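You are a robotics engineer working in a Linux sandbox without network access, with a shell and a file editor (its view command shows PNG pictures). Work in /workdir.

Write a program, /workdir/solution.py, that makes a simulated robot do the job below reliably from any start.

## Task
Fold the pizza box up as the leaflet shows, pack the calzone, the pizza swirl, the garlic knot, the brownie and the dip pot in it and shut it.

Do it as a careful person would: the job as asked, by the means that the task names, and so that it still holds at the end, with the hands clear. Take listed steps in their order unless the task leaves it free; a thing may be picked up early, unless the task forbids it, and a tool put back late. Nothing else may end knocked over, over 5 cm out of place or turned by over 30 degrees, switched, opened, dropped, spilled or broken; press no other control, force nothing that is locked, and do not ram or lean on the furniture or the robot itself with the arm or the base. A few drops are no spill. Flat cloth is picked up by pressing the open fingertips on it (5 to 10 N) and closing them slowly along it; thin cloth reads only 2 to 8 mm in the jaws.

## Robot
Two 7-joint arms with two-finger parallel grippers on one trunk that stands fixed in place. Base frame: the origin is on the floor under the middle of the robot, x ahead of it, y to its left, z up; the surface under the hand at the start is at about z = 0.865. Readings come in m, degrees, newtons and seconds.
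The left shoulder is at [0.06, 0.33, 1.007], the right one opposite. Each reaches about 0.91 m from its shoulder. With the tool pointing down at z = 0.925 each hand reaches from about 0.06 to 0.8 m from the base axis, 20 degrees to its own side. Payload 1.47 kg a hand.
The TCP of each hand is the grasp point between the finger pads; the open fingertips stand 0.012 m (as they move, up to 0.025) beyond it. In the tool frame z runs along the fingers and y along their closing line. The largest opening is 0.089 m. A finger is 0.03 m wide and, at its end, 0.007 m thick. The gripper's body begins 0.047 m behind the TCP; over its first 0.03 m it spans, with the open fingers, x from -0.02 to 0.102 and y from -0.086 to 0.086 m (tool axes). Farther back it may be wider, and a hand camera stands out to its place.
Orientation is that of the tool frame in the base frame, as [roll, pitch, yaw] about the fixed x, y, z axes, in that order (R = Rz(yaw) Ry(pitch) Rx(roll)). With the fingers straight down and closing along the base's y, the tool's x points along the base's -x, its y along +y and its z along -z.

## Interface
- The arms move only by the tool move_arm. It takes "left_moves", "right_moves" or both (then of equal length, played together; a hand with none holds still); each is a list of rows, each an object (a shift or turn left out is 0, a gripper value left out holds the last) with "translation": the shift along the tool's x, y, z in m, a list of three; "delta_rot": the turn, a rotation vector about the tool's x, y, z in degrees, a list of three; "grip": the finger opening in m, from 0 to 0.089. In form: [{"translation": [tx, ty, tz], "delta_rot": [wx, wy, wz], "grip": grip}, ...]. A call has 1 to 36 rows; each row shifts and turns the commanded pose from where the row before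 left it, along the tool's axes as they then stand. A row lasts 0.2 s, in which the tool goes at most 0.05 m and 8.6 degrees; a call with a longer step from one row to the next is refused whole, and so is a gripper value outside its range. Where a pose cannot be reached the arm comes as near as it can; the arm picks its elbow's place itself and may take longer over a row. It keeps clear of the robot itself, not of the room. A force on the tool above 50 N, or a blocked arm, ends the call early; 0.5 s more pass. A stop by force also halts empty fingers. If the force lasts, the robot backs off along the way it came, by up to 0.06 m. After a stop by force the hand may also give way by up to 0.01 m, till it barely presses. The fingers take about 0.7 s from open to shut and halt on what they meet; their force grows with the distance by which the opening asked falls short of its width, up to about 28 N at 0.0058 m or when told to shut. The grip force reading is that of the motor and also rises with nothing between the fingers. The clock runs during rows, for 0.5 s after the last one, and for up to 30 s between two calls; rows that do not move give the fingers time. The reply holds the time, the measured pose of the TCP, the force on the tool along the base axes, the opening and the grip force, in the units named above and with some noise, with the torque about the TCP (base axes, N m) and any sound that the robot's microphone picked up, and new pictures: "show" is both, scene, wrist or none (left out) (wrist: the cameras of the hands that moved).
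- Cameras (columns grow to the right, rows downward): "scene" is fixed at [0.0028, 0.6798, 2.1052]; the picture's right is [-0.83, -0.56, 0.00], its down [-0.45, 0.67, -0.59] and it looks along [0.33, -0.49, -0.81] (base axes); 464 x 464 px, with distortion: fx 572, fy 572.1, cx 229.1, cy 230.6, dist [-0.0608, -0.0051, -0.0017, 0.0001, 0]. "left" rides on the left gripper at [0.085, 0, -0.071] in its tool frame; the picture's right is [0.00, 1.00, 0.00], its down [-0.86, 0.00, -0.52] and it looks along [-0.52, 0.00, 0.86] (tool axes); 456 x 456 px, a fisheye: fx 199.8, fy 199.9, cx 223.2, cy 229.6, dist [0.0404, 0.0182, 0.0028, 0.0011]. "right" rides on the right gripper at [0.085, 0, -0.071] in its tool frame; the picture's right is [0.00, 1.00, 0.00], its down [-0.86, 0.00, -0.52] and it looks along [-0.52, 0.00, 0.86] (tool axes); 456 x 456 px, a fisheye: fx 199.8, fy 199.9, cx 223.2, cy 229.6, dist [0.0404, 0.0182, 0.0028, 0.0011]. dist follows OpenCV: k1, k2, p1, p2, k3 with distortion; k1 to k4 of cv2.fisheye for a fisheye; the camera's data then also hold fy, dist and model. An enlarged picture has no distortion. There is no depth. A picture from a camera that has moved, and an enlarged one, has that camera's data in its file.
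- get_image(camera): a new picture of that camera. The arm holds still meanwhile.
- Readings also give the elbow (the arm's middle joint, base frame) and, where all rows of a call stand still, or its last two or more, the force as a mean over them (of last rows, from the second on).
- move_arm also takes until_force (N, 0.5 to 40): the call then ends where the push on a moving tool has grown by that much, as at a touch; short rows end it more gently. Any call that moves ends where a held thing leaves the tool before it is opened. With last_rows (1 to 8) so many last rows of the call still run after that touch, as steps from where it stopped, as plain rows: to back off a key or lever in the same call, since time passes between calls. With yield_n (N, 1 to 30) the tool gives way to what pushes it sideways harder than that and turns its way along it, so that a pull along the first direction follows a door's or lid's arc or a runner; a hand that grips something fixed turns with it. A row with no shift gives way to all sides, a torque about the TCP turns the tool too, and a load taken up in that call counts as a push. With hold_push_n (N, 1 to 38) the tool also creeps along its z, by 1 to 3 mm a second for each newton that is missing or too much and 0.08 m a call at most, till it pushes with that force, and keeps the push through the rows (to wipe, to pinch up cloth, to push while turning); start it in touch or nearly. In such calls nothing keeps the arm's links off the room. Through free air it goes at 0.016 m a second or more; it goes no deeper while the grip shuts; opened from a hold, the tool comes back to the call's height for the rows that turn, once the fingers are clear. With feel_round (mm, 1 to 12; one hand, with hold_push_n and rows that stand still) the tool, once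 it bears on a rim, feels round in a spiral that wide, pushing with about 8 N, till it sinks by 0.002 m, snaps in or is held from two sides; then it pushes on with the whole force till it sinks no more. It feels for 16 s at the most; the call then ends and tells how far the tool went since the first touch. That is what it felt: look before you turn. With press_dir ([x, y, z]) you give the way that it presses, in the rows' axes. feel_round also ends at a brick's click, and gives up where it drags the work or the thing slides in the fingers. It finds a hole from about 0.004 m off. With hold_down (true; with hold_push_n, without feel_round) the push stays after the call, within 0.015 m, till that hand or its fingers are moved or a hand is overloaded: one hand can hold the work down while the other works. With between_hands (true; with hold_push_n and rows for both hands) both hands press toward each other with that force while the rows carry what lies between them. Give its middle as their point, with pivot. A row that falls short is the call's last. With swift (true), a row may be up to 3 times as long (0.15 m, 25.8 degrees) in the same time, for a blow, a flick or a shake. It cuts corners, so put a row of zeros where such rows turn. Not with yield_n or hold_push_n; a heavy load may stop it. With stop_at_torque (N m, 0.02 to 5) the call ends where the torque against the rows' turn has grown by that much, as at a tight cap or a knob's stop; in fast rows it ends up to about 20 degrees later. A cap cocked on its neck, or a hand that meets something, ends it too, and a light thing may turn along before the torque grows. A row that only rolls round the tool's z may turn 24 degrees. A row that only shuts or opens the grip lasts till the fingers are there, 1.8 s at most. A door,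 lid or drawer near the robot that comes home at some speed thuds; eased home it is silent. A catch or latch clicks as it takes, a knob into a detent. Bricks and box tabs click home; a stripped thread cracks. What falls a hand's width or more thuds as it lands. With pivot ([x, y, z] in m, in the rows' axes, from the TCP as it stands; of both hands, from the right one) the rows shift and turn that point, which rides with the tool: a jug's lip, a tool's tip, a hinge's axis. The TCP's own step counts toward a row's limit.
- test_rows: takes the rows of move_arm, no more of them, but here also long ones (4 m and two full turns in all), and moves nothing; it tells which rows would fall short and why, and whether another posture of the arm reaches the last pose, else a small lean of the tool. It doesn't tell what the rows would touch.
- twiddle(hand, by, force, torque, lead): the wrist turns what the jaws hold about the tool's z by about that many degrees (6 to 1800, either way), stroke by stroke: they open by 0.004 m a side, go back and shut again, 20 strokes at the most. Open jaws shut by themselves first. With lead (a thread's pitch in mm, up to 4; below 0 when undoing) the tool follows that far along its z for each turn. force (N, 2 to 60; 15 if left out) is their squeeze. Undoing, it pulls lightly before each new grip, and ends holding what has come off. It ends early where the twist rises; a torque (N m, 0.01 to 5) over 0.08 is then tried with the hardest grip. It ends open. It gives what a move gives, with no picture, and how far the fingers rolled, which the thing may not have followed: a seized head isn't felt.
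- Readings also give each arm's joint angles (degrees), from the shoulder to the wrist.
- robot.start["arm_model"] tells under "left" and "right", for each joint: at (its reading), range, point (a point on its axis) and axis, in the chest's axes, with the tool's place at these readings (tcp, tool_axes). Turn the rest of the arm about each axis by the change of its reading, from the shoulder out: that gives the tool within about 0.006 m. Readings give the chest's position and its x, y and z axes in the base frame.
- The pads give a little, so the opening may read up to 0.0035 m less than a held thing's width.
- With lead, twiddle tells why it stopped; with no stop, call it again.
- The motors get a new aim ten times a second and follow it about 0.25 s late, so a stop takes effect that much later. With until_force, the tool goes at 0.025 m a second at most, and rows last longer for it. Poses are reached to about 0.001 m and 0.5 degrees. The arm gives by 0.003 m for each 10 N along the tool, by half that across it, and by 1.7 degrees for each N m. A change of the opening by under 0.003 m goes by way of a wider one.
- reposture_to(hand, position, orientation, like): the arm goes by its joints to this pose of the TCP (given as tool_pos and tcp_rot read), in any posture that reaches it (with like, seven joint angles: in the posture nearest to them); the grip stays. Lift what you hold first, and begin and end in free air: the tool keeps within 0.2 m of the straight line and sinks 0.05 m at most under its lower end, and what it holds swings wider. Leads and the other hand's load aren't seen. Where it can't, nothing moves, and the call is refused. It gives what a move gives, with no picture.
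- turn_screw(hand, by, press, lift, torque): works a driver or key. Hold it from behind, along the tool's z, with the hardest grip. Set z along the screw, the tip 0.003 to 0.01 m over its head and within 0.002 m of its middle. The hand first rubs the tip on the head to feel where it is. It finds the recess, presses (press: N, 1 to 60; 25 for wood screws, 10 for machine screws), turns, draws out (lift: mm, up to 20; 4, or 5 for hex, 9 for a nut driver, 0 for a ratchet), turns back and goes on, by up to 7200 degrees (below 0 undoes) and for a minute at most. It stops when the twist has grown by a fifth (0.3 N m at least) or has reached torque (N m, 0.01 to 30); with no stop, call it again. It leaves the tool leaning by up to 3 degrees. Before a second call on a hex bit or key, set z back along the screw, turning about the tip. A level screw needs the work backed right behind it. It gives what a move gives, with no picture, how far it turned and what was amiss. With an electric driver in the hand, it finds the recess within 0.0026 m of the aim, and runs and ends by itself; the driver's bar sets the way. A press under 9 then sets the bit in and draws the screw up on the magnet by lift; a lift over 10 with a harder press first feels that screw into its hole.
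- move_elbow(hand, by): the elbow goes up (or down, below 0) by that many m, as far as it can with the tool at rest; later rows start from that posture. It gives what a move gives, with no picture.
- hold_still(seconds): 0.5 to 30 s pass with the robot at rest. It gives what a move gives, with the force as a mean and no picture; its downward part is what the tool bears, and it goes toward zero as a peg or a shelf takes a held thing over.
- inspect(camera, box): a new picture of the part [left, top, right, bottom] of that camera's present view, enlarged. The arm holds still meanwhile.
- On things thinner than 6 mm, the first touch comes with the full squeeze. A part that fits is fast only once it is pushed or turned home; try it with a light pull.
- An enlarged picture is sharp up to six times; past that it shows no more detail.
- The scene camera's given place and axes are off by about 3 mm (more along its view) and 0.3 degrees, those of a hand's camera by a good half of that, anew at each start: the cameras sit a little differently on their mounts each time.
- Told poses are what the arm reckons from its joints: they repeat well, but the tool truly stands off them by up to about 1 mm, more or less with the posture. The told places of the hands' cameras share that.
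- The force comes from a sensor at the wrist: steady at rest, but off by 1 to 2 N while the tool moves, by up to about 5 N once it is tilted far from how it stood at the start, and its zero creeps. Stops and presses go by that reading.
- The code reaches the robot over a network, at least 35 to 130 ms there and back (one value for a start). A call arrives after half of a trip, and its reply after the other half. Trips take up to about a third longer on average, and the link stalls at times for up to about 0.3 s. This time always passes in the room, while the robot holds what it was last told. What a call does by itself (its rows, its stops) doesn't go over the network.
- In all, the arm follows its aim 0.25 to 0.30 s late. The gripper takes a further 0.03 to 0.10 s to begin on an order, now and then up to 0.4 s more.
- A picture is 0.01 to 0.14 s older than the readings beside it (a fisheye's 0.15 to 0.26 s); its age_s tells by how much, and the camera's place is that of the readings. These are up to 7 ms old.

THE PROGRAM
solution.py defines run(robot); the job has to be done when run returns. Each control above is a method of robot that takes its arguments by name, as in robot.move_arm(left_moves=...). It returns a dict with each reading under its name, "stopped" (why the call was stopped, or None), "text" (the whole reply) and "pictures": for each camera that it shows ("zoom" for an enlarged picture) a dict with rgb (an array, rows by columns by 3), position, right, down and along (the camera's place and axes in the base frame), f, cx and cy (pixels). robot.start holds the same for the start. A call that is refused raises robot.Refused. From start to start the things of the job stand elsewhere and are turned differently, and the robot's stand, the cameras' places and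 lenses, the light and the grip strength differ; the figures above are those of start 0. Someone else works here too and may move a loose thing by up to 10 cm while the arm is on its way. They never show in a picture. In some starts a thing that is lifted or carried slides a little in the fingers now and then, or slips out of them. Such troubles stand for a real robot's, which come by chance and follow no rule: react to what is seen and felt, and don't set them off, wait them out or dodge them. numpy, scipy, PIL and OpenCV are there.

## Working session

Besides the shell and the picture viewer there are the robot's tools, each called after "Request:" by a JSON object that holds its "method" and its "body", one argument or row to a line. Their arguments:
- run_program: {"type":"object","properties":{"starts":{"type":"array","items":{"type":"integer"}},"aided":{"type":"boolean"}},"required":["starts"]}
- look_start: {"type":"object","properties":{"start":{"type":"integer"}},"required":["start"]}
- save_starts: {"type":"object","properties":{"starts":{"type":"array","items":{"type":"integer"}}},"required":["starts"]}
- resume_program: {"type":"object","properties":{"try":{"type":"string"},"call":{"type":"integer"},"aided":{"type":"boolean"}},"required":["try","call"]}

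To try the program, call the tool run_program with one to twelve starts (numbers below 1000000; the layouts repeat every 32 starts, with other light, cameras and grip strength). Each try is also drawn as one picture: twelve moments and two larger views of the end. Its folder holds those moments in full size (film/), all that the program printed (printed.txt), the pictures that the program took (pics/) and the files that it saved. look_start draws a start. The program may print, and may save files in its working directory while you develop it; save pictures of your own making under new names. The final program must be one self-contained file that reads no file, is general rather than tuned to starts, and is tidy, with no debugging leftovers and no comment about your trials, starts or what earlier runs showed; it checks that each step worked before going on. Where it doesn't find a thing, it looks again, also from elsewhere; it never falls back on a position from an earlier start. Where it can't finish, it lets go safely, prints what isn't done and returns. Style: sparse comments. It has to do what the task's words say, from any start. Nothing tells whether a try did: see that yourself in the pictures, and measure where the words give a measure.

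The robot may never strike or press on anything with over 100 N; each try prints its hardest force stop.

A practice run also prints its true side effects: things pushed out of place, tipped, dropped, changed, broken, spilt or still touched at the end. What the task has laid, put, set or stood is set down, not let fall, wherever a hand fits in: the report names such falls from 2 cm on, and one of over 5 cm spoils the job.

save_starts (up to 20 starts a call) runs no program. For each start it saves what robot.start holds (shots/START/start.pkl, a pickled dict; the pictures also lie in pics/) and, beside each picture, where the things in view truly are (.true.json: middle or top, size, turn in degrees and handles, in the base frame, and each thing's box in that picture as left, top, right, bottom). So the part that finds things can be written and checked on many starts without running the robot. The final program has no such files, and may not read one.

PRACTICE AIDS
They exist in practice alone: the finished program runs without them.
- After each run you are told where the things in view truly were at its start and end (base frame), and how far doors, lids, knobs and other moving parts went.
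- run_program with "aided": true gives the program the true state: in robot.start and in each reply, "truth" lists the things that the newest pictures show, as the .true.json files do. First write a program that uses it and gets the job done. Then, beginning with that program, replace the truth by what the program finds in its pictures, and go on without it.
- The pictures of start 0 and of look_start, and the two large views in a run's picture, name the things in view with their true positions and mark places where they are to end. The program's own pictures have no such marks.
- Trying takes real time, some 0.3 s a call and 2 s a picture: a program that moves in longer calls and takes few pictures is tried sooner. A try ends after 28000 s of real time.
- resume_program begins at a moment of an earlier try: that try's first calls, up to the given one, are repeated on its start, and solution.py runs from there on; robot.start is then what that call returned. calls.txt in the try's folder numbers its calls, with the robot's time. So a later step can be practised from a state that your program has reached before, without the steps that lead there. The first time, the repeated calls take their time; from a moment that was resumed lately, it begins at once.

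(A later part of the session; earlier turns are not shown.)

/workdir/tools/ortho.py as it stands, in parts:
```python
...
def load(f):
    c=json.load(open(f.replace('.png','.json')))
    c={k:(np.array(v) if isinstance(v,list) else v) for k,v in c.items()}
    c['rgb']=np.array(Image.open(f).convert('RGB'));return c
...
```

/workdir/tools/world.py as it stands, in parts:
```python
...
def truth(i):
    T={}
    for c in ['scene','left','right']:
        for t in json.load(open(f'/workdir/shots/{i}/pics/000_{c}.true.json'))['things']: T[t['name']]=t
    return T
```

```bash
cd /workdir; cat dev/lib1.py; cat dev/steps.py
```

```text
import numpy as np, cv2, pickle, time
from scipy.spatial.transform import Rotation as Rot
np.set_printoptions(precision=3, suppress=True, linewidth=200)
X,Y,Z=np.eye(3)
DOWN=np.diag([-1.,1,-1])
L,R_='left','right'
HAND={1:'left',-1:'right'}
def A(*v): return np.array(v, float)
def I(v): return '('+','.join(str(int(round(x))) for x in v)+')'
def unit(v): v=np.asarray(v,float); return v/np.linalg.norm(v)
def rot(axis, deg): return Rot.from_rotvec(unit(axis)*np.radians(deg)).as_matrix()
def sin(a): return np.sin(np.radians(a))
def cos(a): return np.cos(np.radians(a))
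def att(yaw,lx=0,ly=0): return Rot.from_rotvec(np.radians([-ly,lx,0])).as_matrix()@rot(Z,yaw)@DOWN
def unatt(R,h):
    up=-R[:,2]; s=np.hypot(*up[:2]); l=up[:2]/(s+1e-12)*np.degrees(np.arctan2(s,up[2]))
    M=(att(0,*l)@DOWN).T@R@DOWN; yaw=np.degrees(np.arctan2(M[1,0],M[0,0]))
    return A((yaw+35)%360-35 if h==L else (yaw-25)%360-335,*l)
def tipz(g): return 12+np.sqrt(55**2-(g/2-9)**2)-42.04
MODEL={'left': {'at': [64.8, -42.75, -35.4, 123.09, -23.25, 93.62, -144.33], 'point': [[0.06, 0.33, 0.0], [0.06, 0.33, 0.0], [-0.0247, 0.51, 0.2152], [0.0162, 0.4945, 0.2442], [0.308, 0.3224, 0.3368], [0.308, 0.3224, 0.3368], [0.3697, 0.2781, 0.2397]], 'axis': [[0.0, 0.0, -1.0], [0.9048, 0.4258, 0.0], [0.289, -0.6142, -0.7343], [0.5564, 0.732, -0.3932], [-0.8105, 0.5824, -0.0627], [0.5835, 0.8121, 0.0008], [-0.0001, -0.0009, 1.0]], 'tcp': [0.3697, 0.2783, 0.0899]}, 'right': {'at': [36.71, -7.2, 3.68, 98.06, 0.45, 89.27, -139.69], 'point': [[0.06, -0.33, 0.0], [0.06, -0.33, 0.0], [0.0306, -0.352, 0.2907], [0.0702, -0.3182, 0.2973], [0.3317, -0.0952, 0.3695], [0.3317, -0.0952, 0.3695], [0.3894, -0.0461, 0.2723]], 'axis': [[0.0, 0.0, 1.0], [-0.5978, 0.8016, 0.0], [-0.1005, -0.0749, 0.9921], [-0.6476, 0.7619, -0.008], [0.762, 0.6474, -0.0152], [-0.6475, 0.762, -0.0002], [-0.0017, -0.0018, -1.0]], 'tcp': [0.3892, -0.0464, 0.1225]}}
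class Bot:
    "mm throughout"
    def __init__(s, robot, frame=None):
        s.r=robot; s.last=robot.start; s.cmd={}; s.T={}; s.held=set(); s.model=robot.start.get('arm_model') or MODEL
        for h in(L,R_): s.sync(h)
        s.note()
        s.c,s.B=frame or (None,None)
        if not frame: s.true_frame()
    def note(s):
        s.T.update({t['name']:t for t in s.last.get('truth') or []}); s.fresh={t['name'] for t in s.last.get('truth') or []}
    def true_frame(s):
        t=s.T['pizza box']; s.c=A(*t['centre'][:2],.865)*1000
        yaw=t['yaw']+90; yaw=(yaw+90)%180-90
        for n,k in(('left side',0),('right side',180),('front wall',90),('back wall',-90)):
            if 'pizza box '+n in s.fresh:
                e=s.T['pizza box '+n]
        s.B=rot(Z,yaw); print('frame',s.c,yaw)
    def pose(s,h):
        return np.array(s.last[h+'_tool_pos'])*1000, Rot.from_euler('xyz',s.last[h+'_tcp_rot'],degrees=True).as_matrix()
    def sync(s,h): s.cmd[h]=s.pose(h)
    def gap(s,h): return s.last[h+'_finger_gap']*1000
    def force(s,h): return s.B.T@np.array(s.last[h+'_force'])
    def at(s,P,R,g=0,off=(0,0,0),n=1):
        R=s.B@R
        return (s.c+s.B@A(*P)-R@(A(0,0,tipz(g))+off),R,g,n)
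    def where(s,h,off=(0,0,0)):
        p,R=s.pose(h); return (s.B.T@(p+R@(A(0,0,tipz(s.gap(h)))+off)-s.c)).round(1)
    def rows(s,h,way,step,turn):
        p,R=s.cmd[h]; out=[]
        for q,Q,g,least in way:
            a,b=unatt(R,h),unatt(Q,h); p0=p
            n=max(least,int(np.ceil(np.linalg.norm(q-p)/step-1e-6)),int(np.ceil(np.linalg.norm(b-a)/turn-1e-6)))
            for i in range(1,n+1):
                p1=p0+(q-p0)*i/n; R1=att(*(a+(b-a)*i/n))
                row={'translation':(R.T@(p1-p)/1000).tolist(),'delta_rot':np.degrees(Rot.from_matrix(R.T@R1).as_rotvec()).tolist()}
                if g is not None: row['grip']=min(float(g)/1000,.089)
                p,R=p1,R1; out.append((row,p,R))
        return out
    def move(s,ways,step=45,turn=8.2,log=None,sync=False,**kw):
        for h in ways:
            if h in s.held:
                s.held.discard(h); p,R=s.pose(h); s.sync(h); s.move({h:[(p+A(0,0,25),R,None,2)]}); s.sync(h)
            if sync or (np.linalg.norm(s.force(h))<1.5 and np.linalg.norm(s.pose(h)[0]-s.cmd[h][0])>2): s.sync(h)
        P={h:s.rows(h,w,step,turn) for h,w in ways.items()}
        n=max(len(v) for v in P.values())
        for h,v in P.items(): v+=[({},v[-1][1],v[-1][2])]*(n-len(v))
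        for i in range(0,n,36):
            s.last=s.r.move_arm(**{h+'_moves':[e[0] for e in v[i:i+36]] for h,v in P.items()},**kw); s.note()
            for h,v in P.items(): s.cmd[h]=v[i:i+36][-1][1:]
            odd=extra(s.last)
            if odd and 'until_force' not in kw: print('   !!',s.r._n,odd[:400])
            if 'blocked' in odd: print(s.clear()); raise SystemError('blocked')
            if s.last['stopped'] or 'short' in odd:
                for h in P: s.sync(h)
                break
        if log is not None:
            for h in P:
                p,R=s.pose(h)
                print(f"#{s.r._n} t{s.last['time_s']:.0f} {log} {h[0]} {I(s.where(h))} e{I(s.B.T@(p-s.cmd[h][0]))} F{I(s.force(h))} g{s.gap(h):.0f}",s.state())
        return s.last
    def go(s,h,*way,**kw): return s.move({h:list(way)},**kw)
    def each(s,h,*way,log=None,**kw):
        for i,w in enumerate(way):
            for _ in range(3):
                s.go(h,w,log=None if log is None else f'{log}{i}',**kw)
                if 'left the tool' not in (s.last['stopped'] or ''): break
    def over(s,h,w,z=150):
        "up, across and down to the pose w"
        p,R=s.cmd[h]; top=865+z
        if h in s.held: p=p+A(0,0,25)
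        return [(A(*p[:2],max(p[2],top)),R,None,1),(A(*w[0][:2],max(w[0][2],top)),w[1],w[2],1),w]
    def hold(s,h,N=25,bias=(0,0),n=4):
        p,R=s.pose(h)
        d=unit(.4*unit(A(60-p[0],(330 if h==L else -330)-p[1],0))-Z+s.B@A(*bias,0))
        s.last=s.r.move_arm(**{h+'_moves':[{}]*n},hold_push_n=N,hold_down=True,press_dir=(R.T@d).tolist()); s.note(); s.sync(h); s.held.add(h)
        print('hold',h,s.where(h),s.force(h).round(1),'elbow',s.last[h+'_elbow'],extra(s.last))
    def pic(s,cam):
        r=s.r.get_image(camera=cam); s.last={**s.last,'truth':r.get('truth')}; s.note(); return r['pictures'][cam]
    def zoom(s,cam,box):
        r=s.r.inspect(camera=cam,box=[int(v) for v in box]); s.last={**s.last,'truth':r.get('truth')}; s.note(); return r['pictures']['zoom']
    def snap(s,cam='scene',P=(0,0,30),size=330):
        c=s.cam(cam); q=s.c+s.B@A(*P); u=project(c,q)[0]; r=size/2*c['f']/np.linalg.norm(q-c['position']*1000)
        r=min(r,227); u=np.clip(u,r,455-r)
        z=s.zoom(cam,[u[0]-r,u[1]-r,u[0]+r,u[1]+r]); print('   snap',s.r._n,s.state()); return z
    def cam(s,name):
        if name=='scene':
            if not hasattr(s,'_scene'): s._scene=s.r.start.get('pictures',{}).get('scene') or s.pic('scene')
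            return s._scene
        p,R=s.pose(name)
        return dict(position=(p+R@A(85,0,-71))/1000,right=R@Y,down=R@A(-.857,0,-.515),along=R@A(-.515,0,.857),f=200,cx=226,cy=228,model='fisheye',dist=[.04,.018,.003,.001])
    def links(s,h):
        m=s.model[h]; R,t=np.eye(3),np.zeros(3); P=[];ax=[]
        for at,q,p,a in zip(m['at'],s.last[h+'_joint angles'],m['point'],m['axis']):
            p=np.array(p); P.append(R@p+t); ax.append(R@a); Q=rot(a,q-at); t=R@(p-Q@p)+t; R=R@Q
        tcp=R@np.array(m['tcp'])+t
        pts=np.array([P[1],P[2],P[3],P[4]+ax[4]*.30,P[4],P[6]+ax[6]*.097,tcp+ax[6]*.07])*1000+A(0,0,1007)
        return np.concatenate([np.linspace(a,b,12) for a,b in zip(pts,pts[1:])])
    def clear(s):
        if not s.model: return ''
        a,b=s.links(L),s.links(R_); d=np.linalg.norm(a[:,None]-b,axis=2); i,j=np.unravel_index(d.argmin(),d.shape)
        return f'd{d.min():.0f}({i//12}{j//12}) ry{b[:,1].min():.0f}'
    def state(s):
        short={'left side':'Ls','right side':'Rs','left front ear':'LF','right front ear':'RF','left back ear':'LB','right back ear':'RB','front wall':'fw','wall top':'wt','inner wall':'iw','back wall':'bw','lid':'lid','left lid wing':'Lw','right lid wing':'Rw','lid flap':'fl'}
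        o=[f"{v}{s.T['pizza box '+k]['now']:.0f}" for k,v in short.items() if 'pizza box '+k in s.fresh and abs(s.T['pizza box '+k].get('now',0))>.9]
        if 'pizza box' in s.fresh:
            t=s.T['pizza box']; d=s.B.T@(A(*t['centre'])*1000-s.c); o.append(f"box{d[0]:.0f},{d[1]:.0f},{d[2]-1:.0f} y{t['yaw']+90:.0f} t{t['tilt']}")
        return ' '.join(o+[s.clear()])
def extra(r):
    return ' | '.join(l for l in r['text'].split('\n') if l and not l.startswith(('left_','right_','chest','time_s','left joints allow','right joints allow','hardest press','stops so far')))
def project(c,P):
    P=np.atleast_2d(P)-np.array(c['position'])*1000
    x,y,z=P@c['right'],P@c['down'],P@c['along']
    if c.get('model')=='fisheye':
        r=np.hypot(x,y)+1e-12; t=np.arctan2(r,z); k=c['dist']
        s=t*(1+k[0]*t**2+k[1]*t**4+k[2]*t**6+k[3]*t**8)/r; u,v=x*s,y*s
    else:
        u,v=x/z,y/z
        if 'dist' in c:
            k1,k2,p1,p2,k3=c['dist']; q=u*u+v*v; s=1+k1*q+k2*q*q+k3*q**3
            u,v=u*s+2*p1*u*v+p2*(q+2*u*u), v*s+p1*(q+2*v*v)+2*p2*u*v
    return np.column_stack([c['f']*u+c['cx'],c.get('fy',c['f'])*v+c['cy']])
def holder(b,s,x,z=13,n=1): return b.at((x,28*s,z),att(235,-15,22) if s>0 else att(-270,0,-18),0,n=n)
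def hold_at(b,s,x,N=28,bias=(0,0)):
    h=HAND[s]; b.go(h,*b.over(h,holder(b,s,x,24),70),holder(b,s,x,13,3)); b.hold(h,N,bias)
def fold_side(b,s,x,d=17,dwell=8):
    h=HAND[s]; off=(-15.2,0,0); lx=-10*(s>0); R=att(270*s,lx,0)
    P=lambda y,z,n=1,R=R: b.at((x,s*y,z),R,0,off,n)
    b.go(h,*b.over(h,P(141,20),100),P(141,6,3))
    b.go(h,P(141,-10),until_force=3,step=2); z=b.where(h,off)[2]; print('table',z)
    b.go(h,P(125,z,8),*[P(86.5+38.5*cos(a),z+38.5*sin(a),2) for a in range(6,61,6)],log='lift')
    arc=lambda a,r:(86.5+r*cos(a)+1.5*sin(a),1.5+r*sin(a)-1.5*cos(a))
    y,z=arc(150,41)
    b.go(h,P(102,38,2),P(92,39,2),*[P(*arc(a,41),2) for a in range(100,151,10)],P(y+d*.2,z-d,4),log='over')
    b.r.hold_still(seconds=dwell)
    b.go(h,*[P(*arc(a,41),2) for a in range(150,60,-10)],P(110,70),log='rest')
def fold_ear(b,s,e):
    "e: -1 front, +1 back"
    h=HAND[s]; lx=-10*(s>0); R=att(270*s,lx,20*s); R2=att(270*s,lx,5*s)
    P=lambda u,v,R=R,z=15,n=2: b.at((e*(88.2+u),s*(86.5-v),z),R,0,n=n)
    b.go(h,*b.over(h,P(48,-64),70))
    b.go(h,P(48,-40),P(51,-20),P(51,0),P(45,16),P(34,27),log='ear')
    b.go(h,P(18,35),P(0,42,R2),P(-18,44,R2,11),P(-27,31,R2,11,3),log='ear')
    b.r.hold_still(seconds=1.5 if e<0 else 4)
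    b.go(h,P(-20,45,R2),P(25,45,R2,n=3),P(25,45,R2,70),log='ear back')
def roll_front(b):
    h=L; R=att(270,-5,0); off=(0,6.5,0)
    P=lambda x,z,n=1,R=R: b.at((x,0,z),R,0,off,n)
    back=lambda x,z,n=1,R=att(270,-10,0),s=20: b.at((x,0,z),R,0,(0,13.3,-s),n)
    b.go(h,*b.over(h,back(-205,30),130),back(-200,1.5,3),back(-187,1.5,6),log='push')
    for aa in ((4,8,12,16,22,28,34,40,46),(54,62,70)):
        b.go(h,*[back(-91.6-95.5*cos(a),1.5+95.5*sin(a),2) for a in aa],log=aa[-1])
    R=att(270,0,8)
    b.go(h,P(-110,80,2),P(-94,84,3,R),log='90'); b.snap(P=(-80,0,40),size=260)
    for aa in ((15,30),(45,60),(75,90)):
        b.go(h,*[P(-88+37*sin(a)-3*cos(a),51+36*cos(a),2,R) for a in aa],log=aa[-1])
    R=att(270,8,8)
    Q=lambda x,z,g,n=3: b.at((x,0,z),R,g,(0,g/2,0),n)
    b.go(h,Q(-54,51,0),Q(-54,51,20),Q(-54,51,44),log='open'); b.snap(L,P=(-80,0,40),size=160)
    for x,z,g in((-54,43,44),(-56,35,41),(-61,27,35),(-69,21,27),(-78,18,18),(-86,18,5)):
        b.go(h,Q(x,z,g,4),log=(x,z,g))
    b.snap(L,P=(-80,0,40),size=160)
    b.go(h,b.at((-88,0,18),att(270,0,8),0,n=4),log='pinch')
    b.go(h,b.at((-88,0,18),att(270,0,8),40,n=4),b.at((-88,0,90),att(270,0,8),40,n=4),log='open');b.snap(L,P=(-80,0,40),size=260); b.snap(P=(-80,0,40),size=260)

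def square(b,x=-40):
    P=lambda s,y,z,n=1: b.at((x,s*y,z),att(270*s,-10*(s>0),0),0,(-15.2,0,0),n)
    b.move({HAND[s]:b.over(HAND[s],P(s,104,36),80) for s in(1,-1)})
    b.move({HAND[s]:[P(s,86.5,36,8)] for s in(1,-1)},log='square')
    b.move({HAND[s]:[P(s,104,36,6),P(s,104,80)] for s in(1,-1)},log='squared')
def fold_flap(b,h,H,n,w,top,yaw,lean=(0,0),dwell=8):
    off=(-15.2,0,0); R=att(yaw,*lean); H=A(*H); n=A(*n)
    P=lambda y,z,k=1: b.at((*(H+n*y),z),R,0,off,k)
    b.go(h,*b.over(h,P(w+7,20),100),P(w+7,6,3))
    b.go(h,P(w+7,-10),until_force=3,step=2); z=b.where(h,off)[2]; print('table',z)
    r=w-9.5
    b.go(h,P(r,z,8),*[P(r*cos(a),z+r*sin(a),2) for a in range(6,61,6)],log='lift')
    r=w-7; arc=lambda a:(r*cos(a)+1.5*sin(a),1.5+r*sin(a)-1.5*cos(a))
    z=b.where(h,off)[2]-3
    b.go(h,P(14,z,3),P(7,z,2),*[P(*arc(a),2) for a in list(range(100,top,10))+[top]],log='over')
    b.r.hold_still(seconds=dwell)
    b.go(h,*[P(*arc(a),2) for a in range(top,60,-10)],P(24,70),log='rest')

def aim(z,y):
    z=unit(z); y=unit(y-z*(np.dot(y,z))); return np.column_stack([np.cross(y,z),y,z])
def lidpt(a,r,w,y): return A(91.6+r*cos(a)-w*sin(a),y,1.5+r*sin(a)+w*cos(a))
def wing_grip(b,a,w,g,n=1,lean=None): return b.at(lidpt(a,130,w,-82.2),att(-180,10-a,0),g,n=n)
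def lift_lid(b,a0=0):
    h=R_; W=lambda *k: wing_grip(b,*k)
    b.go(h,*b.over(h,W(a0,60,30),120),W(a0,20,30,3),W(a0,20,0,4),log='grip')
    for aa in((5,10,20,30),(40,50,60),(70,80,88)):
        if aa[-1]>a0: b.go(h,*[W(a,20,0,2) for a in aa if a>a0],log=aa[-1])
def twist_flap(b,a=88,top=88):
    h=L
    def F(f,y,g,n=1):
        d=a+f; return b.at(lidpt(a,220.4,0,y)+30*A(cos(d),0,sin(d)),att(360-d,0,85),g,n=n)
    b.go(h,*b.over(h,F(0,130,50),200),log='side'); b.snap(L,P=(90,60,240),size=200)
    b.go(h,F(0,52,50,4),F(0,52,0,5),log='grip')
    for ff in((10,20,30,40),(50,60,70),(76,82,top)): b.go(h,*[F(f,52,0,2) for f in ff],log=ff[-1])
    b.r.hold_still(seconds=6)
    b.go(h,*[F(f,52,0,2) for f in(80,70,60,52)],F(52,52,30,3),F(52,130,30,3),log='free')
def lower_lid(b):
    h=R_; W=lambda *k: wing_grip(b,*k)
    b.go(h,*[W(a,20,0,2) for a in(80,70,60,50,42)],log='back')
    b.go(h,W(42,20,30,4),W(42,70,30,3),log='free')
def shut(b,a0=30):
    wall=lambda z,g,n=1: b.at((-88.2,45+(z-30)*.7,z),att(270,0,35),g,n=n)
    R=att(-180,0,-10); y=-35
    hook=lambda a,d=0,n=2: b.at(lidpt(a,220.4,-1.5,y)+A(d,0,0),att(-180,-8*(90-a)/60,-10),0,(-15.2,0,-18),n)
    b.move({L:b.over(L,wall(80,30),150),R_:b.over(R_,b.at((250,y,200),R,0),200)})
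    b.go(L,wall(30,30,3),wall(30,0,3),log='wall')
    b.go(R_,*b.over(R_,hook(a0,25),200),log='behind')
    b.go(R_,*[hook(a) for a in range(a0,89,8)],log='up')
    top=lambda t,d,n=2: b.at((91.6-d*cos(t)+1.5*sin(t),y,50.2+d*sin(t)+1.5*cos(t)),R,0,(-15.2,0,0),n)
    for tt in((88,80,72,66),(60,54,48),(42,36,30)):
        b.go(R_,*[top(t,140) for t in tt],log=tt[-1])
    b.go(R_,top(25,100,3),top(22,70,3),top(19,50,3),log='slide'); b.snap(L,P=(-80,0,70),size=250)
    RL=att(0,-10,20)
    E=lambda x,z,n=3: b.at((x,35,z),RL,0,(-15.2,0,0),n)
    b.go(L,wall(30,30,3),wall(90,30,3),b.at((-135,90,100),att(270,0,25),0),b.at((-140,70,100),att(0,-5,25),0),E(-120,78),log='ready')
    for x,z in((-104,78),(-97,71),(-88,63),(-76,55)): b.go(L,E(x,z),log=x)
    b.go(R_,top(24,70,3),top(18,80,3),log='out')
    for t in(12,6,0): b.go(R_,top(t,80,3),log=t)
    b.go(L,E(-110,60),E(-130,120),log='L off')
    b.go(R_,top(-1.5,80,3),log='press'); b.r.hold_still(seconds=8)
    b.go(R_,top(10,80,6),top(40,95,3),log='R off'); b.r.hold_still(seconds=10); b.snap(size=260); b.snap(L,size=260)
```

```bash
cd /workdir; cat dev/e2.py; echo ------; cat dev/e3.py; echo -----; cat mk last; ls dev tools
```

```text
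def run(robot):
    b=Bot(robot)
    b.move({L:b.over(L,b.at((0,170,120),att(270),0),200),R_:b.over(R_,holder(b,-1,0,120),200)})
    hold_at(b,-1,0,28,(0,.15)); fold_side(b,1,0)
    b.move({L:b.over(L,holder(b,1,0,100),100),R_:b.over(R_,b.at((0,-160,100),att(-270),0),100)})
    b.true_frame()
    hold_at(b,1,0,28,(0,-.15)); fold_side(b,-1,0)
    b.true_frame()
    fold_ear(b,-1,1); fold_ear(b,-1,-1); b.snap()
    b.move({L:b.over(L,b.at((120,140,100),att(270),0),100),R_:b.over(R_,holder(b,-1,20,100),100)})
    b.true_frame()
    hold_at(b,-1,20,15); fold_ear(b,1,1); fold_ear(b,1,-1)
    b.true_frame(); square(b); b.snap(); b.true_frame()
    b.go(L,b.at((-150,100,120),att(270),0)); hold_at(b,-1,60,20); roll_front(b)
------
def run(robot):
    b=Bot(robot,(A(417,-167,865),rot(Z,4)))
    wall=lambda z,g,n=1: b.at((-88.2,45+(z-30)*.7,z),att(270,0,35),g,n=n)
    R=att(-180,0,-10); y=-20
    top=lambda t,d,n=2: b.at((91.6-d*cos(t)+1.5*sin(t),y,50.2+d*sin(t)+1.5*cos(t)),R,0,(-15.2,0,0),n)
    b.go(R_,*[top(t,140,1) for t in range(55,125,10)],log='back')
    E=lambda x,z,n=3,lx=-25: b.at((x,0,z),att(0,lx,0),70,(-15.2,0,0),n)
    b.go(L,wall(30,30,3),wall(65,30,3),b.at((-150,90,80),att(270,0,25),0),b.at((-150,40,80),att(0,-15,15),70),E(-110,35),E(-93.5,35),log='ready')
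    b.go(R_,*[top(t,140,1) for t in range(115,85,-10)],top(85,110),top(70,105),log='70')
    b.go(R_,top(60,100),top(50,95),top(42,90),top(36,85),top(30,80),log='down')
    b.go(R_,top(25,65,3),top(20,50,3),log='slide'); b.snap(P=(-40,0,70),size=250)
    b.go(L,E(-125,40),E(-125,80,3,-10),log='raise')
    for x,z in((-108,80),(-104,78),(-97,71),(-88,63),(-76,55)): b.go(L,E(x,z,3,-10),log=x)
    b.go(R_,top(24,70,3),top(18,80,3),log='out')
    for t in(12,6,0): b.go(R_,top(t,80,3),log=t)
    b.go(L,E(-110,60),E(-130,120),log='L off')
    b.go(R_,top(-1.5,80,3),log='press'); b.r.hold_still(seconds=8)
    b.go(R_,top(10,80,6),top(40,95,3),log='R off'); b.r.hold_still(seconds=10); b.snap(size=260); b.snap(L,size=260)
-----
#!/bin/bash
cd /workdir; cat "$@" > solution.py; python3 -m py_compile solution.py
#!/bin/bash
d=$(ls -d runs/* | tail -1); echo $d; cut -c1-${2:-220} $d/printed.txt | head -n ${1:-200}
ls $d/pics/*zoom.png >/dev/null 2>&1 && python3 tools/mont.py view/a.png ${3:-3} ${4:-440} $(ls $d/pics/*zoom.png | tail -${5:-6})
dev:
e1.py
e2.py
e3.py
lib0.py
lib1.py
steps.py

tools:
mont.py
ortho.py
world.py
```

```bash
cd /workdir; sed -n '/^def run/,$p' runs/029_start0/solution.py; echo ----; for r in 030 031 032 033 035 036; do echo == $r; sed -n '/^def run/,$p' runs/${r}_start0/solution.py; done; cat tools/*.py
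```

```text
def run(robot):
    b=Bot(robot,(A(448,-164,865),rot(Z,4))); b.held.add(R_); h=L
    Q=lambda x,z,g,lx=8,n=3: b.at((x,0,z),att(270,lx,5),g,(0,g/2,0),n)
    b.each(h,Q(-54,51,0),Q(-54,51,20),Q(-54,51,46),Q(-54,43,46),Q(-54,33,44,6),Q(-57,23,40,3),Q(-63,16,33,0),Q(-66,12,29,0),log='down')
    b.each(h,Q(-70,12,24,0),Q(-74,13,20,0),Q(-79,14,15,0),Q(-84,15,10,0),Q(-88,15,0,0),log='pinch'); print(robot._n,b.last['text'][-300:])
    b.snap(L,P=(-80,0,40),size=160)
    b.go(h,b.at((-88,0,15),att(270,0,5),30,n=6),log='open')
    b.go(h,b.at((-88,0,90),att(270,0,5),30,n=4),log='up');b.snap(L,P=(-80,0,40),size=260)
----
== 030
def run(robot):
    b=Bot(robot,(A(448,-165,865),rot(Z,4))); b.held.add(R_); h=L
    R=att(270,0,0)
    b.go(h,b.at((-88,0,90),R,0,n=4),b.at((-86,0,58),R,0,n=4))
    b.go(h,b.at((-86,0,40),R,0),until_force=15,log='seat'); print(extra(b.last))
    b.go(h,b.at((-86,0,70),R,0,n=3),log='up')
    b.move({L:b.over(L,b.at((-20,0,40),R,0),80),R_:b.over(R_,b.at((120,-170,120),att(-270),0),120)})
    b.go(h,b.at((-20,0,-5),R,0),until_force=6,log='touch'); z=b.where(L)[2]
    b.go(h,b.at((-90,0,z-.5),R,0,n=12),log='drag'); b.go(h,b.at((-90,0,90),R,0,n=3)); b.snap(); b.true_frame()
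    hold_at(b,1,225,28,(0,-.15))
    fold_flap(b,R_,(235,-82.2),(0,-1),40,155,-270,(-8,0))
    fold_flap(b,R_,(312,-20),(1,0),40,168,-180,(-5,-12))
    b.move({L:b.over(L,b.at((200,170,120),att(270),0),100),R_:b.over(R_,holder(b,-1,215,100),100)})
    hold_at(b,-1,215,28,(0,.15))
    fold_flap(b,L,(225,82.2),(0,1),40,155,270,(-15,0))
    b.move({L:b.over(L,holder(b,1,-20,100),120),R_:b.over(R_,b.at((230,-82,120),att(-180),40),120)}); b.snap(P=(150,0,0),size=450)
== 031
def run(robot):
    b=Bot(robot,(A(413,-164,865),rot(Z,3))); b.snap(); b.true_frame()
    b.move({L:b.over(L,holder(b,1,200,100),120),R_:b.over(R_,b.at((220,-140,100),att(-270),0),120)})
    hold_at(b,1,200,20,(0,-.15))
    h=R_; H=A(215,-82.2); n=A(0,-1); off=(-15.2,0,0); R=att(-270,-4,0); w=40
    P=lambda y,z,k=1: b.at((*(H+n*y),z),R,0,off,k)
    b.go(h,P(50,20),P(50,3,3),P(32,3,4),P(22,12,3),P(12,22,3),log='under')
    r=33; arc=lambda a:(r*cos(a)+1.5*sin(a),1.5+r*sin(a)-1.5*cos(a)); top=156
    b.go(h,P(5,28,2),*[P(*arc(a),2) for a in list(range(100,top,10))+[top]],log='over')
    b.r.hold_still(seconds=8)
    b.go(h,*[P(*arc(a),2) for a in range(top,60,-10)],P(24,70),log='rest')
    b.move({L:b.over(L,b.at((200,90,120),att(200,-15,10),30),120),R_:b.over(R_,holder(b,-1,-30,100),120)}); b.snap(); b.true_frame()
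    hold_at(b,-1,-30,20)
    lift_lid(b); b.snap(P=(150,0,100),size=450)
== 032
def run(robot):
    b=Bot(robot,(A(418,-169,865),rot(Z,3))); b.held.add(R_)
    b.move({L:b.over(L,holder(b,1,-30,100),150),R_:b.over(R_,b.at((100,-120,180),att(-180,-20),30),150)})
    hold_at(b,1,-30,20)
    lift_lid(b,36); twist_flap(b); lower_lid(b); b.snap(P=(150,0,100),size=450)
== 033
def run(robot):
    b=Bot(robot,(A(416,-166,865),rot(Z,4))); b.held.add(L)
    b.move({L:b.over(L,holder(b,1,10,100),120),R_:b.over(R_,b.at((200,-90,120),att(-180,0),30),120)}); b.pic('scene'); b.true_frame()
    hold_at(b,1,10,20)
    lift_lid(b); twist_flap(b); lower_lid(b); b.snap(P=(150,0,100),size=450)
== 035
def run(robot):
    b=Bot(robot,(A(416,-167,865),rot(Z,4)))
    shut(b)
== 036
def run(robot):
    b=Bot(robot,(A(417,-167,865),rot(Z,4)))
    wall=lambda z,g,n=1: b.at((-88.2,45+(z-30)*.7,z),att(270,0,35),g,n=n)
    R=att(-180,0,-10); y=-35
    top=lambda t,d,n=2: b.at((91.6-d*cos(t)+1.5*sin(t),y,50.2+d*sin(t)+1.5*cos(t)),R,0,(-15.2,0,0),n)
    RL=att(0,-10,20)
    E=lambda x,z,n=3: b.at((x,35,z),RL,0,(-15.2,0,0),n)
    b.go(L,wall(30,30,3),wall(65,30,3),b.at((-150,90,80),att(270,0,25),0),b.at((-150,70,80),att(0,-5,25),0),E(-135,78),log='ready')
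    b.go(R_,top(42,130),top(36,115),top(30,95),log='down')
    b.go(R_,top(25,70,3),top(21,50,3),log='slide'); b.snap(L,P=(-80,0,70),size=250)
    for x,z in((-108,80),(-104,78),(-97,71),(-88,63),(-76,55)): b.go(L,E(x,z),log=x)
    b.go(R_,top(24,70,3),top(18,80,3),log='out')
    for t in(12,6,0): b.go(R_,top(t,80,3),log=t)
    b.go(L,E(-110,60),E(-130,120),log='L off')
    b.go(R_,top(-1.5,80,3),log='press'); b.r.hold_still(seconds=8)
    b.go(R_,top(10,80,6),top(40,95,3),log='R off'); b.r.hold_still(seconds=10); b.snap(size=260); b.snap(L,size=260)
import sys
from PIL import Image, ImageDraw
def mont(files, out, cols=4, size=None, labels=None):
    ims=[Image.open(f).convert('RGB') if isinstance(f,str) else Image.fromarray(f) for f in files]
    if size: ims=[i.resize((size,int(size*i.height/i.width)),Image.LANCZOS) for i in ims]
    w=max(i.width for i in ims);h=max(i.height for i in ims)
    rows=(len(ims)+cols-1)//cols
    M=Image.new('RGB',(w*cols,h*rows))
    for k,i in enumerate(ims):
        M.paste(i,((k%cols)*w,(k//cols)*h))
        lab=labels[k] if labels else (files[k].split('/')[-1] if isinstance(files[k],str) else str(k))
        ImageDraw.Draw(M).text(((k%cols)*w+3,(k//cols)*h+3),lab,fill=(255,255,0))
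    M.save(out)
if __name__=='__main__':
    out=sys.argv[1];cols=int(sys.argv[2]);size=int(sys.argv[3]);mont(sys.argv[4:],out,cols,size or None)
import sys,json,numpy as np,cv2
sys.path.insert(0,'/workdir/dev');sys.path.insert(0,'/workdir/tools')
from lib0 import *
from PIL import Image
def load(f):
    c=json.load(open(f.replace('.png','.json')))
    c={k:(np.array(v) if isinstance(v,list) else v) for k,v in c.items()}
    c['rgb']=np.array(Image.open(f).convert('RGB'));return c
def ortho(c,o,U,V,ur,vr,s):
    u,v=np.meshgrid(np.arange(ur[0],ur[1],s),np.arange(vr[0],vr[1],s))
    P=o+u.reshape(-1,1)*U+v.reshape(-1,1)*V
    q=project(c,P).astype(np.float32).reshape(u.shape+(2,))
    return cv2.remap(c['rgb'],q[...,0],q[...,1],cv2.INTER_CUBIC)
import sys,glob;sys.path.insert(0,'/workdir/tools')
from ortho import *
from mont import mont
def truth(i):
    T={}
    for c in ['scene','left','right']:
        for t in json.load(open(f'/workdir/shots/{i}/pics/000_{c}.true.json'))['things']: T[t['name']]=t
    return T
```

View /workdir/start0/pics/000_scene.png

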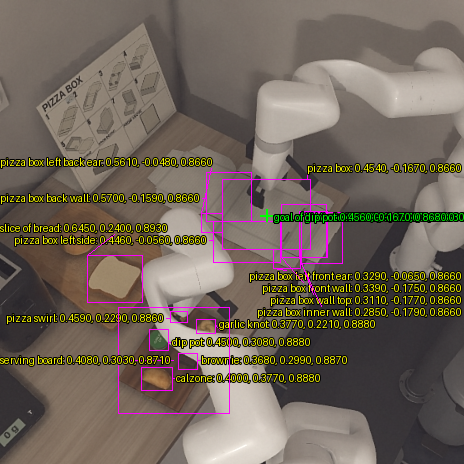

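```bash
cd /workdir; ls shots/0 shots/0/pics; cat shots/0/pics/*scene*.true.json | head -150; nproc; free -g
```

```text
shots/0:
pics
start.pkl

shots/0/pics:
000_left.json
000_left.png
000_left.true.json
000_right.json
000_right.png
000_right.true.json
000_scene.json
000_scene.png
000_scene.true.json
{"time_s": 0.0, "things": [{"name": "pizza box", "centre": [0.454, -0.167, 0.866], "size": [0.173, 0.183, 0.003], "yaw": -86.0, "tilt": 0, "foot_top_z": [0.865, 0.868], "box": [222, 179, 310, 249]}, {"name": "calzone", "centre": [0.4, 0.377, 0.888], "size": [0.07, 0.041, 0.022], "yaw": 11.0, "tilt": 0, "foot_top_z": [0.877, 0.899], "box": [141, 367, 172, 390]}, {"name": "pizza box inside", "top": [0.456, -0.167, 0.868], "size": [0.146, 0.146], "yaw": -86.0}, {"name": "pizza swirl", "centre": [0.459, 0.229, 0.886], "size": [0.048, 0.048, 0.019], "yaw": -79.0, "tilt": 0, "foot_top_z": [0.877, 0.896], "box": [170, 311, 187, 322]}, {"name": "garlic knot", "centre": [0.377, 0.221, 0.888], "size": [0.043, 0.043, 0.022], "yaw": -79.0, "tilt": 0, "foot_top_z": [0.877, 0.898], "box": [196, 319, 215, 333]}, {"name": "brownie", "centre": [0.368, 0.299, 0.887], "size": [0.042, 0.042, 0.02], "yaw": -79.0, "tilt": 0, "foot_top_z": [0.877, 0.897], "box": [178, 353, 197, 369]}, {"name": "dip pot", "centre": [0.45, 0.308, 0.888], "size": [0.047, 0.047, 0.022], "yaw": -79.0, "tilt": 0, "foot_top_z": [0.877, 0.899], "box": [149, 329, 168, 350]}, {"name": "serving board", "centre": [0.408, 0.303, 0.871], "size": [0.24, 0.16, 0.012], "yaw": -83.0, "tilt": 0, "foot_top_z": [0.865, 0.877], "box": [118, 307, 229, 413]}, {"name": "pizza box left side", "centre": [0.446, -0.056, 0.866], "moves": "turns", "axis": [1.0, 0.07, 0.0], "pivot": [0.448, -0.08, 0.866], "now": 0.0, "shut_open": [90.0, 0.0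], "box": [213, 221, 280, 262]}, {"name": "pizza box left front ear", "centre": [0.329, -0.065, 0.866], "handles": [[0.307, -0.076, 0.866]], "moves": "turns", "axis": [-0.07, 1.0, 0.0], "pivot": [0.358, -0.062, 0.866], "now": -0.0, "shut_open": [90.0, 0.0], "box": [273, 249, 300, 268]}, {"name": "pizza box front wall", "centre": [0.339, -0.175, 0.866], "moves": "turns", "axis": [-0.07, 1.0, 0.0], "pivot": [0.363, -0.173, 0.866], "now": -0.0, "shut_open": [90.0, 0.0], "box": [281, 204, 326, 257]}, {"name": "pizza box wall top", "centre": [0.311, -0.177, 0.866], "moves": "turns", "axis": [-0.07, 1.0, 0.0], "pivot": [0.315, -0.177, 0.866], "now": -0.0, "shut_open": [90.0, 0.0], "box": [299, 211, 327, 257]}, {"name": "pizza box inner wall", "centre": [0.285, -0.179, 0.866], "handles": [[0.269, -0.18, 0.866]], "moves": "turns", "axis": [-0.07, 1.0, 0.0], "pivot": [0.308, -0.177, 0.866], "now": -0.0, "shut_open": [90.0, 0.0], "box": [301, 212, 342, 263]}, {"name": "pizza box left back ear", "centre": [0.561, -0.048, 0.866], "handles": [[0.583, -0.057, 0.866]], "moves": "turns", "axis": [0.07, -1.0, 0.0], "pivot": [0.534, -0.05, 0.866], "now": 0.0, "shut_open": [90.0, 0.0], "box": [201, 213, 222, 232]}, {"name": "pizza box back wall", "centre": [0.57, -0.159, 0.866], "moves": "turns", "axis": [0.07, -1.0, 0.0], "pivot": [0.546, -0.16, 0.866], "now": -0.0, "shut_open": [90.0, 0.0], "box": [206, 172, 251, 221]}, {"name": "slice of bread", "centre": [0.645, 0.24, 0.893], "size": [0.111, 0.115, 0.013], "yaw": -80.0, "tilt": 0, "foot_top_z": [0.887, 0.9], "box": [87, 255, 142, 302]}]}2
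               total        used        free      shared  buff/cache   available
Mem:               3           0           3           0           0           3
Swap:              0           0           0
```

```bash
cd /workdir; python3 tools/mont.py view/a.png 4 380 $(for i in 0 2 5 8 12 20 28 31; do echo shots/$i/pics/000_right.png; done) $(for i in 0 2 5 8; do echo shots/$i/pics/000_left.png; done)
python3 - <<'E'
import sys;sys.path.insert(0,'tools')
from world import *
import pickle
for i in range(32):
    T=truth(i); s=pickle.load(open(f'shots/{i}/start.pkl','rb'))
    b=T['pizza box']; sb=T.get('serving board',{})
    print(i,b['centre'][:2],(b['yaw']+90+90)%180-90,'board',sb.get('centre',[0,0])[:2],sb.get('yaw'),'L',s['left_tool_pos'],'R',s['right_tool_pos'],s['left_tcp_rot'][2],s['right_tcp_rot'][2], np.round(s['pictures']['scene']['position'],2))
E
```

```text
0 [0.454, -0.167] 4.0 board [0.408, 0.303] -83.0 L [0.37, 0.2781, 1.0968] R [0.3892, -0.0464, 1.1294] -180.0 180.0 [0.   0.68 2.11]
1 [0.497, -0.105] 9.0 board [0, 0] None L [0.3149, 0.2329, 1.1754] R [0.483, -0.0864, 1.1418] 180.0 180.0 [0.46 0.56 1.8 ]
2 [0.478, -0.191] 13.0 board [0.364, 0.081] -81.0 L [0.36, 0.1543, 1.1633] R [0.4013, -0.2302, 1.0987] -180.0 -180.0 [0.32 0.59 1.67]
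3 [0.465, -0.267] 8.0 board [0.422, 0.089] -100.0 L [0.3826, 0.0822, 1.1656] R [0.3505, -0.1745, 1.1707] 180.0 179.9 [0.2  0.64 1.56]
4 [0.513, -0.164] -17.0 board [0.487, 0.171] 92.0 L [0.3476, 0.1804, 1.1759] R [0.3751, -0.1135, 1.1386] 180.0 -180.0 [0.41 0.48 1.83]
5 [0.434, -0.132] 13.0 board [0.344, 0.193] -89.0 L [0.4007, 0.2313, 1.1022] R [0.385, -0.0712, 1.1451] -180.0 -180.0 [0.16 0.78 1.5 ]
6 [0.528, -0.212] 7.0 board [0.404, 0.093] 93.0 L [0.3702, 0.1269, 1.1989] R [0.3593, -0.1564, 1.1494] 180.0 179.9 [ 0.09 -0.52  1.79]
7 [0.4, -0.161] 31.0 board [0.39, 0.223] -92.0 L [0.3642, 0.2853, 1.2011] R [0.3195, -0.0251, 1.1534] 179.9 179.9 [-0.12  0.64  1.98]
8 [0.46, -0.071] 1.0 board [0.358, 0.214] 73.0 L [0.3804, 0.2638, 1.1233] R [0.3896, -0.0423, 1.184] 180.0 180.0 [0.09 1.45 1.9 ]
9 [0.507, -0.07] 8.0 board [0, 0] None L [0.3267, 0.216, 1.1629] R [0.4606, -0.0428, 1.1069] 180.0 179.9 [0.37 0.78 1.67]
10 [0.481, -0.191] -9.0 board [0.377, 0.144] 104.0 L [0.3315, 0.2085, 1.1485] R [0.3815, -0.0858, 1.204] 180.0 180.0 [0.16 1.08 1.66]
11 [0.474, -0.239] 24.0 board [0.403, 0.053] -92.0 L [0.3831, 0.0817, 1.172] R [0.3388, -0.1963, 1.1308] -180.0 180.0 [0.3  0.65 1.54]
12 [0.551, -0.32] 15.0 board [0.519, -0.002] -75.0 L [0.3842, 0.0779, 1.1381] R [0.3153, -0.232, 1.19] -179.8 -180.0 [0.28 0.55 1.49]
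13 [0.508, -0.215] 15.0 board [0.472, 0.11] -85.0 L [0.37, 0.1283, 1.124] R [0.3609, -0.1512, 1.1362] -180.0 -179.9 [0.28 0.69 1.49]
14 [0.527, -0.24] 29.0 board [0.467, 0.128] -95.0 L [0.3778, 0.1045, 1.1314] R [0.3367, -0.199, 1.1448] -179.9 180.0 [0.48 0.43 1.78]
15 [0.443, -0.168] -12.0 board [0.426, 0.102] -98.0 L [0.3653, 0.1416, 1.1247] R [0.3592, -0.1564, 1.1308] 179.9 180.0 [0.32 0.55 1.71]
16 [0.509, -0.239] -24.0 board [0.426, 0.067] -102.0 L [0.3838, 0.0799, 1.0998] R [0.3395, -0.1946, 1.2064] 179.9 180.0 [0.25 0.55 1.63]
17 [0.473, -0.182] 12.0 board [0.485, 0.153] -99.0 L [0.3597, 0.1551, 1.203] R [0.3632, -0.1472, 1.1665] -179.8 179.9 [0.53 0.51 1.77]
18 [0.428, -0.23] 5.0 board [0.363, 0.2] 113.0 L [0.3261, 0.2167, 1.1651] R [0.372, -0.122, 1.165] 180.0 180.0 [0.29 0.78 1.58]
19 [0.476, -0.103] -6.0 board [0, 0] None L [0.3206, 0.2249, 1.2032] R [0.3653, -0.1411, 1.1169] 180.0 -180.0 [0.45 0.52 1.82]
20 [0.366, -0.21] -9.0 board [0.388, 0.063] 88.0 L [0.3488, 0.1768, 1.1603] R [0.3685, -0.1315, 1.1605] 179.9 179.9 [0.11 0.33 1.8 ]
21 [0.558, -0.221] -6.0 board [0.479, 0.203] -99.0 L [0.3468, 0.1816, 1.139] R [0.3827, -0.082, 1.1323] -180.0 180.0 [-0.13  0.93  2.3 ]
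22 [0.443, -0.174] 6.0 board [0.364, 0.096] -90.0 L [0.3751, 0.111, 1.1233] R [0.3604, -0.1535, 1.1764] 180.0 179.9 [0.14 0.07 1.91]
23 [0.561, -0.266] -15.0 board [0.518, 0.118] -72.0 L [0.3583, 0.158, 1.17] R [0.3452, -0.1856, 1.158] 179.9 -180.0 [0.41 0.46 1.79]
24 [0.509, -0.15] 23.0 board [0.438, 0.195] -95.0 L [0.4567, 0.288, 1.104] R [0.3857, -0.067, 1.1369] -180.0 -180.0 [0.28 0.2  1.93]
25 [0.523, -0.114] 17.0 board [0.411, 0.157] -91.0 L [0.3729, 0.274, 1.1088] R [0.3862, -0.064, 1.1571] -180.0 -180.0 [ 0.13 -0.42  1.8 ]
26 [0.467, -0.222] -8.0 board [0.372, 0.126] -77.0 L [0.3402, 0.1934, 1.158] R [0.3507, -0.1746, 1.2046] 179.9 180.0 [0.27 0.71 1.54]
27 [0.48, -0.286] 23.0 board [0.486, 0.029] 86.0 L [0.378, 0.1019, 1.1833] R [0.3602, -0.1533, 1.1824] 179.9 180.0 [ 0.43 -0.31  1.96]
28 [0.569, -0.313] 29.0 board [0.462, 0.011] -93.0 L [0.3827, 0.0842, 1.1645] R [0.3458, -0.1835, 1.1326] 179.9 -180.0 [0.13 0.79 1.75]
29 [0.496, -0.224] -24.0 board [0.465, 0.146] -99.0 L [0.3398, 0.1931, 1.2033] R [0.3702, -0.1267, 1.1766] 179.9 179.9 [0.   0.86 2.3 ]
30 [0.592, -0.263] -20.0 board [0.565, 0.156] -110.0 L [0.3994, 0.2329, 1.1669] R [0.3708, -0.1275, 1.1998] 180.0 -180.0 [0.47 0.47 1.82]
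31 [0.53, -0.027] 8.0 board [0.427, 0.336] -101.0 L [0.3156, 0.3388, 1.1783] R [0.3911, -0.0153, 1.1661] -180.0 179.9 [0.28 0.89 1.57]
```

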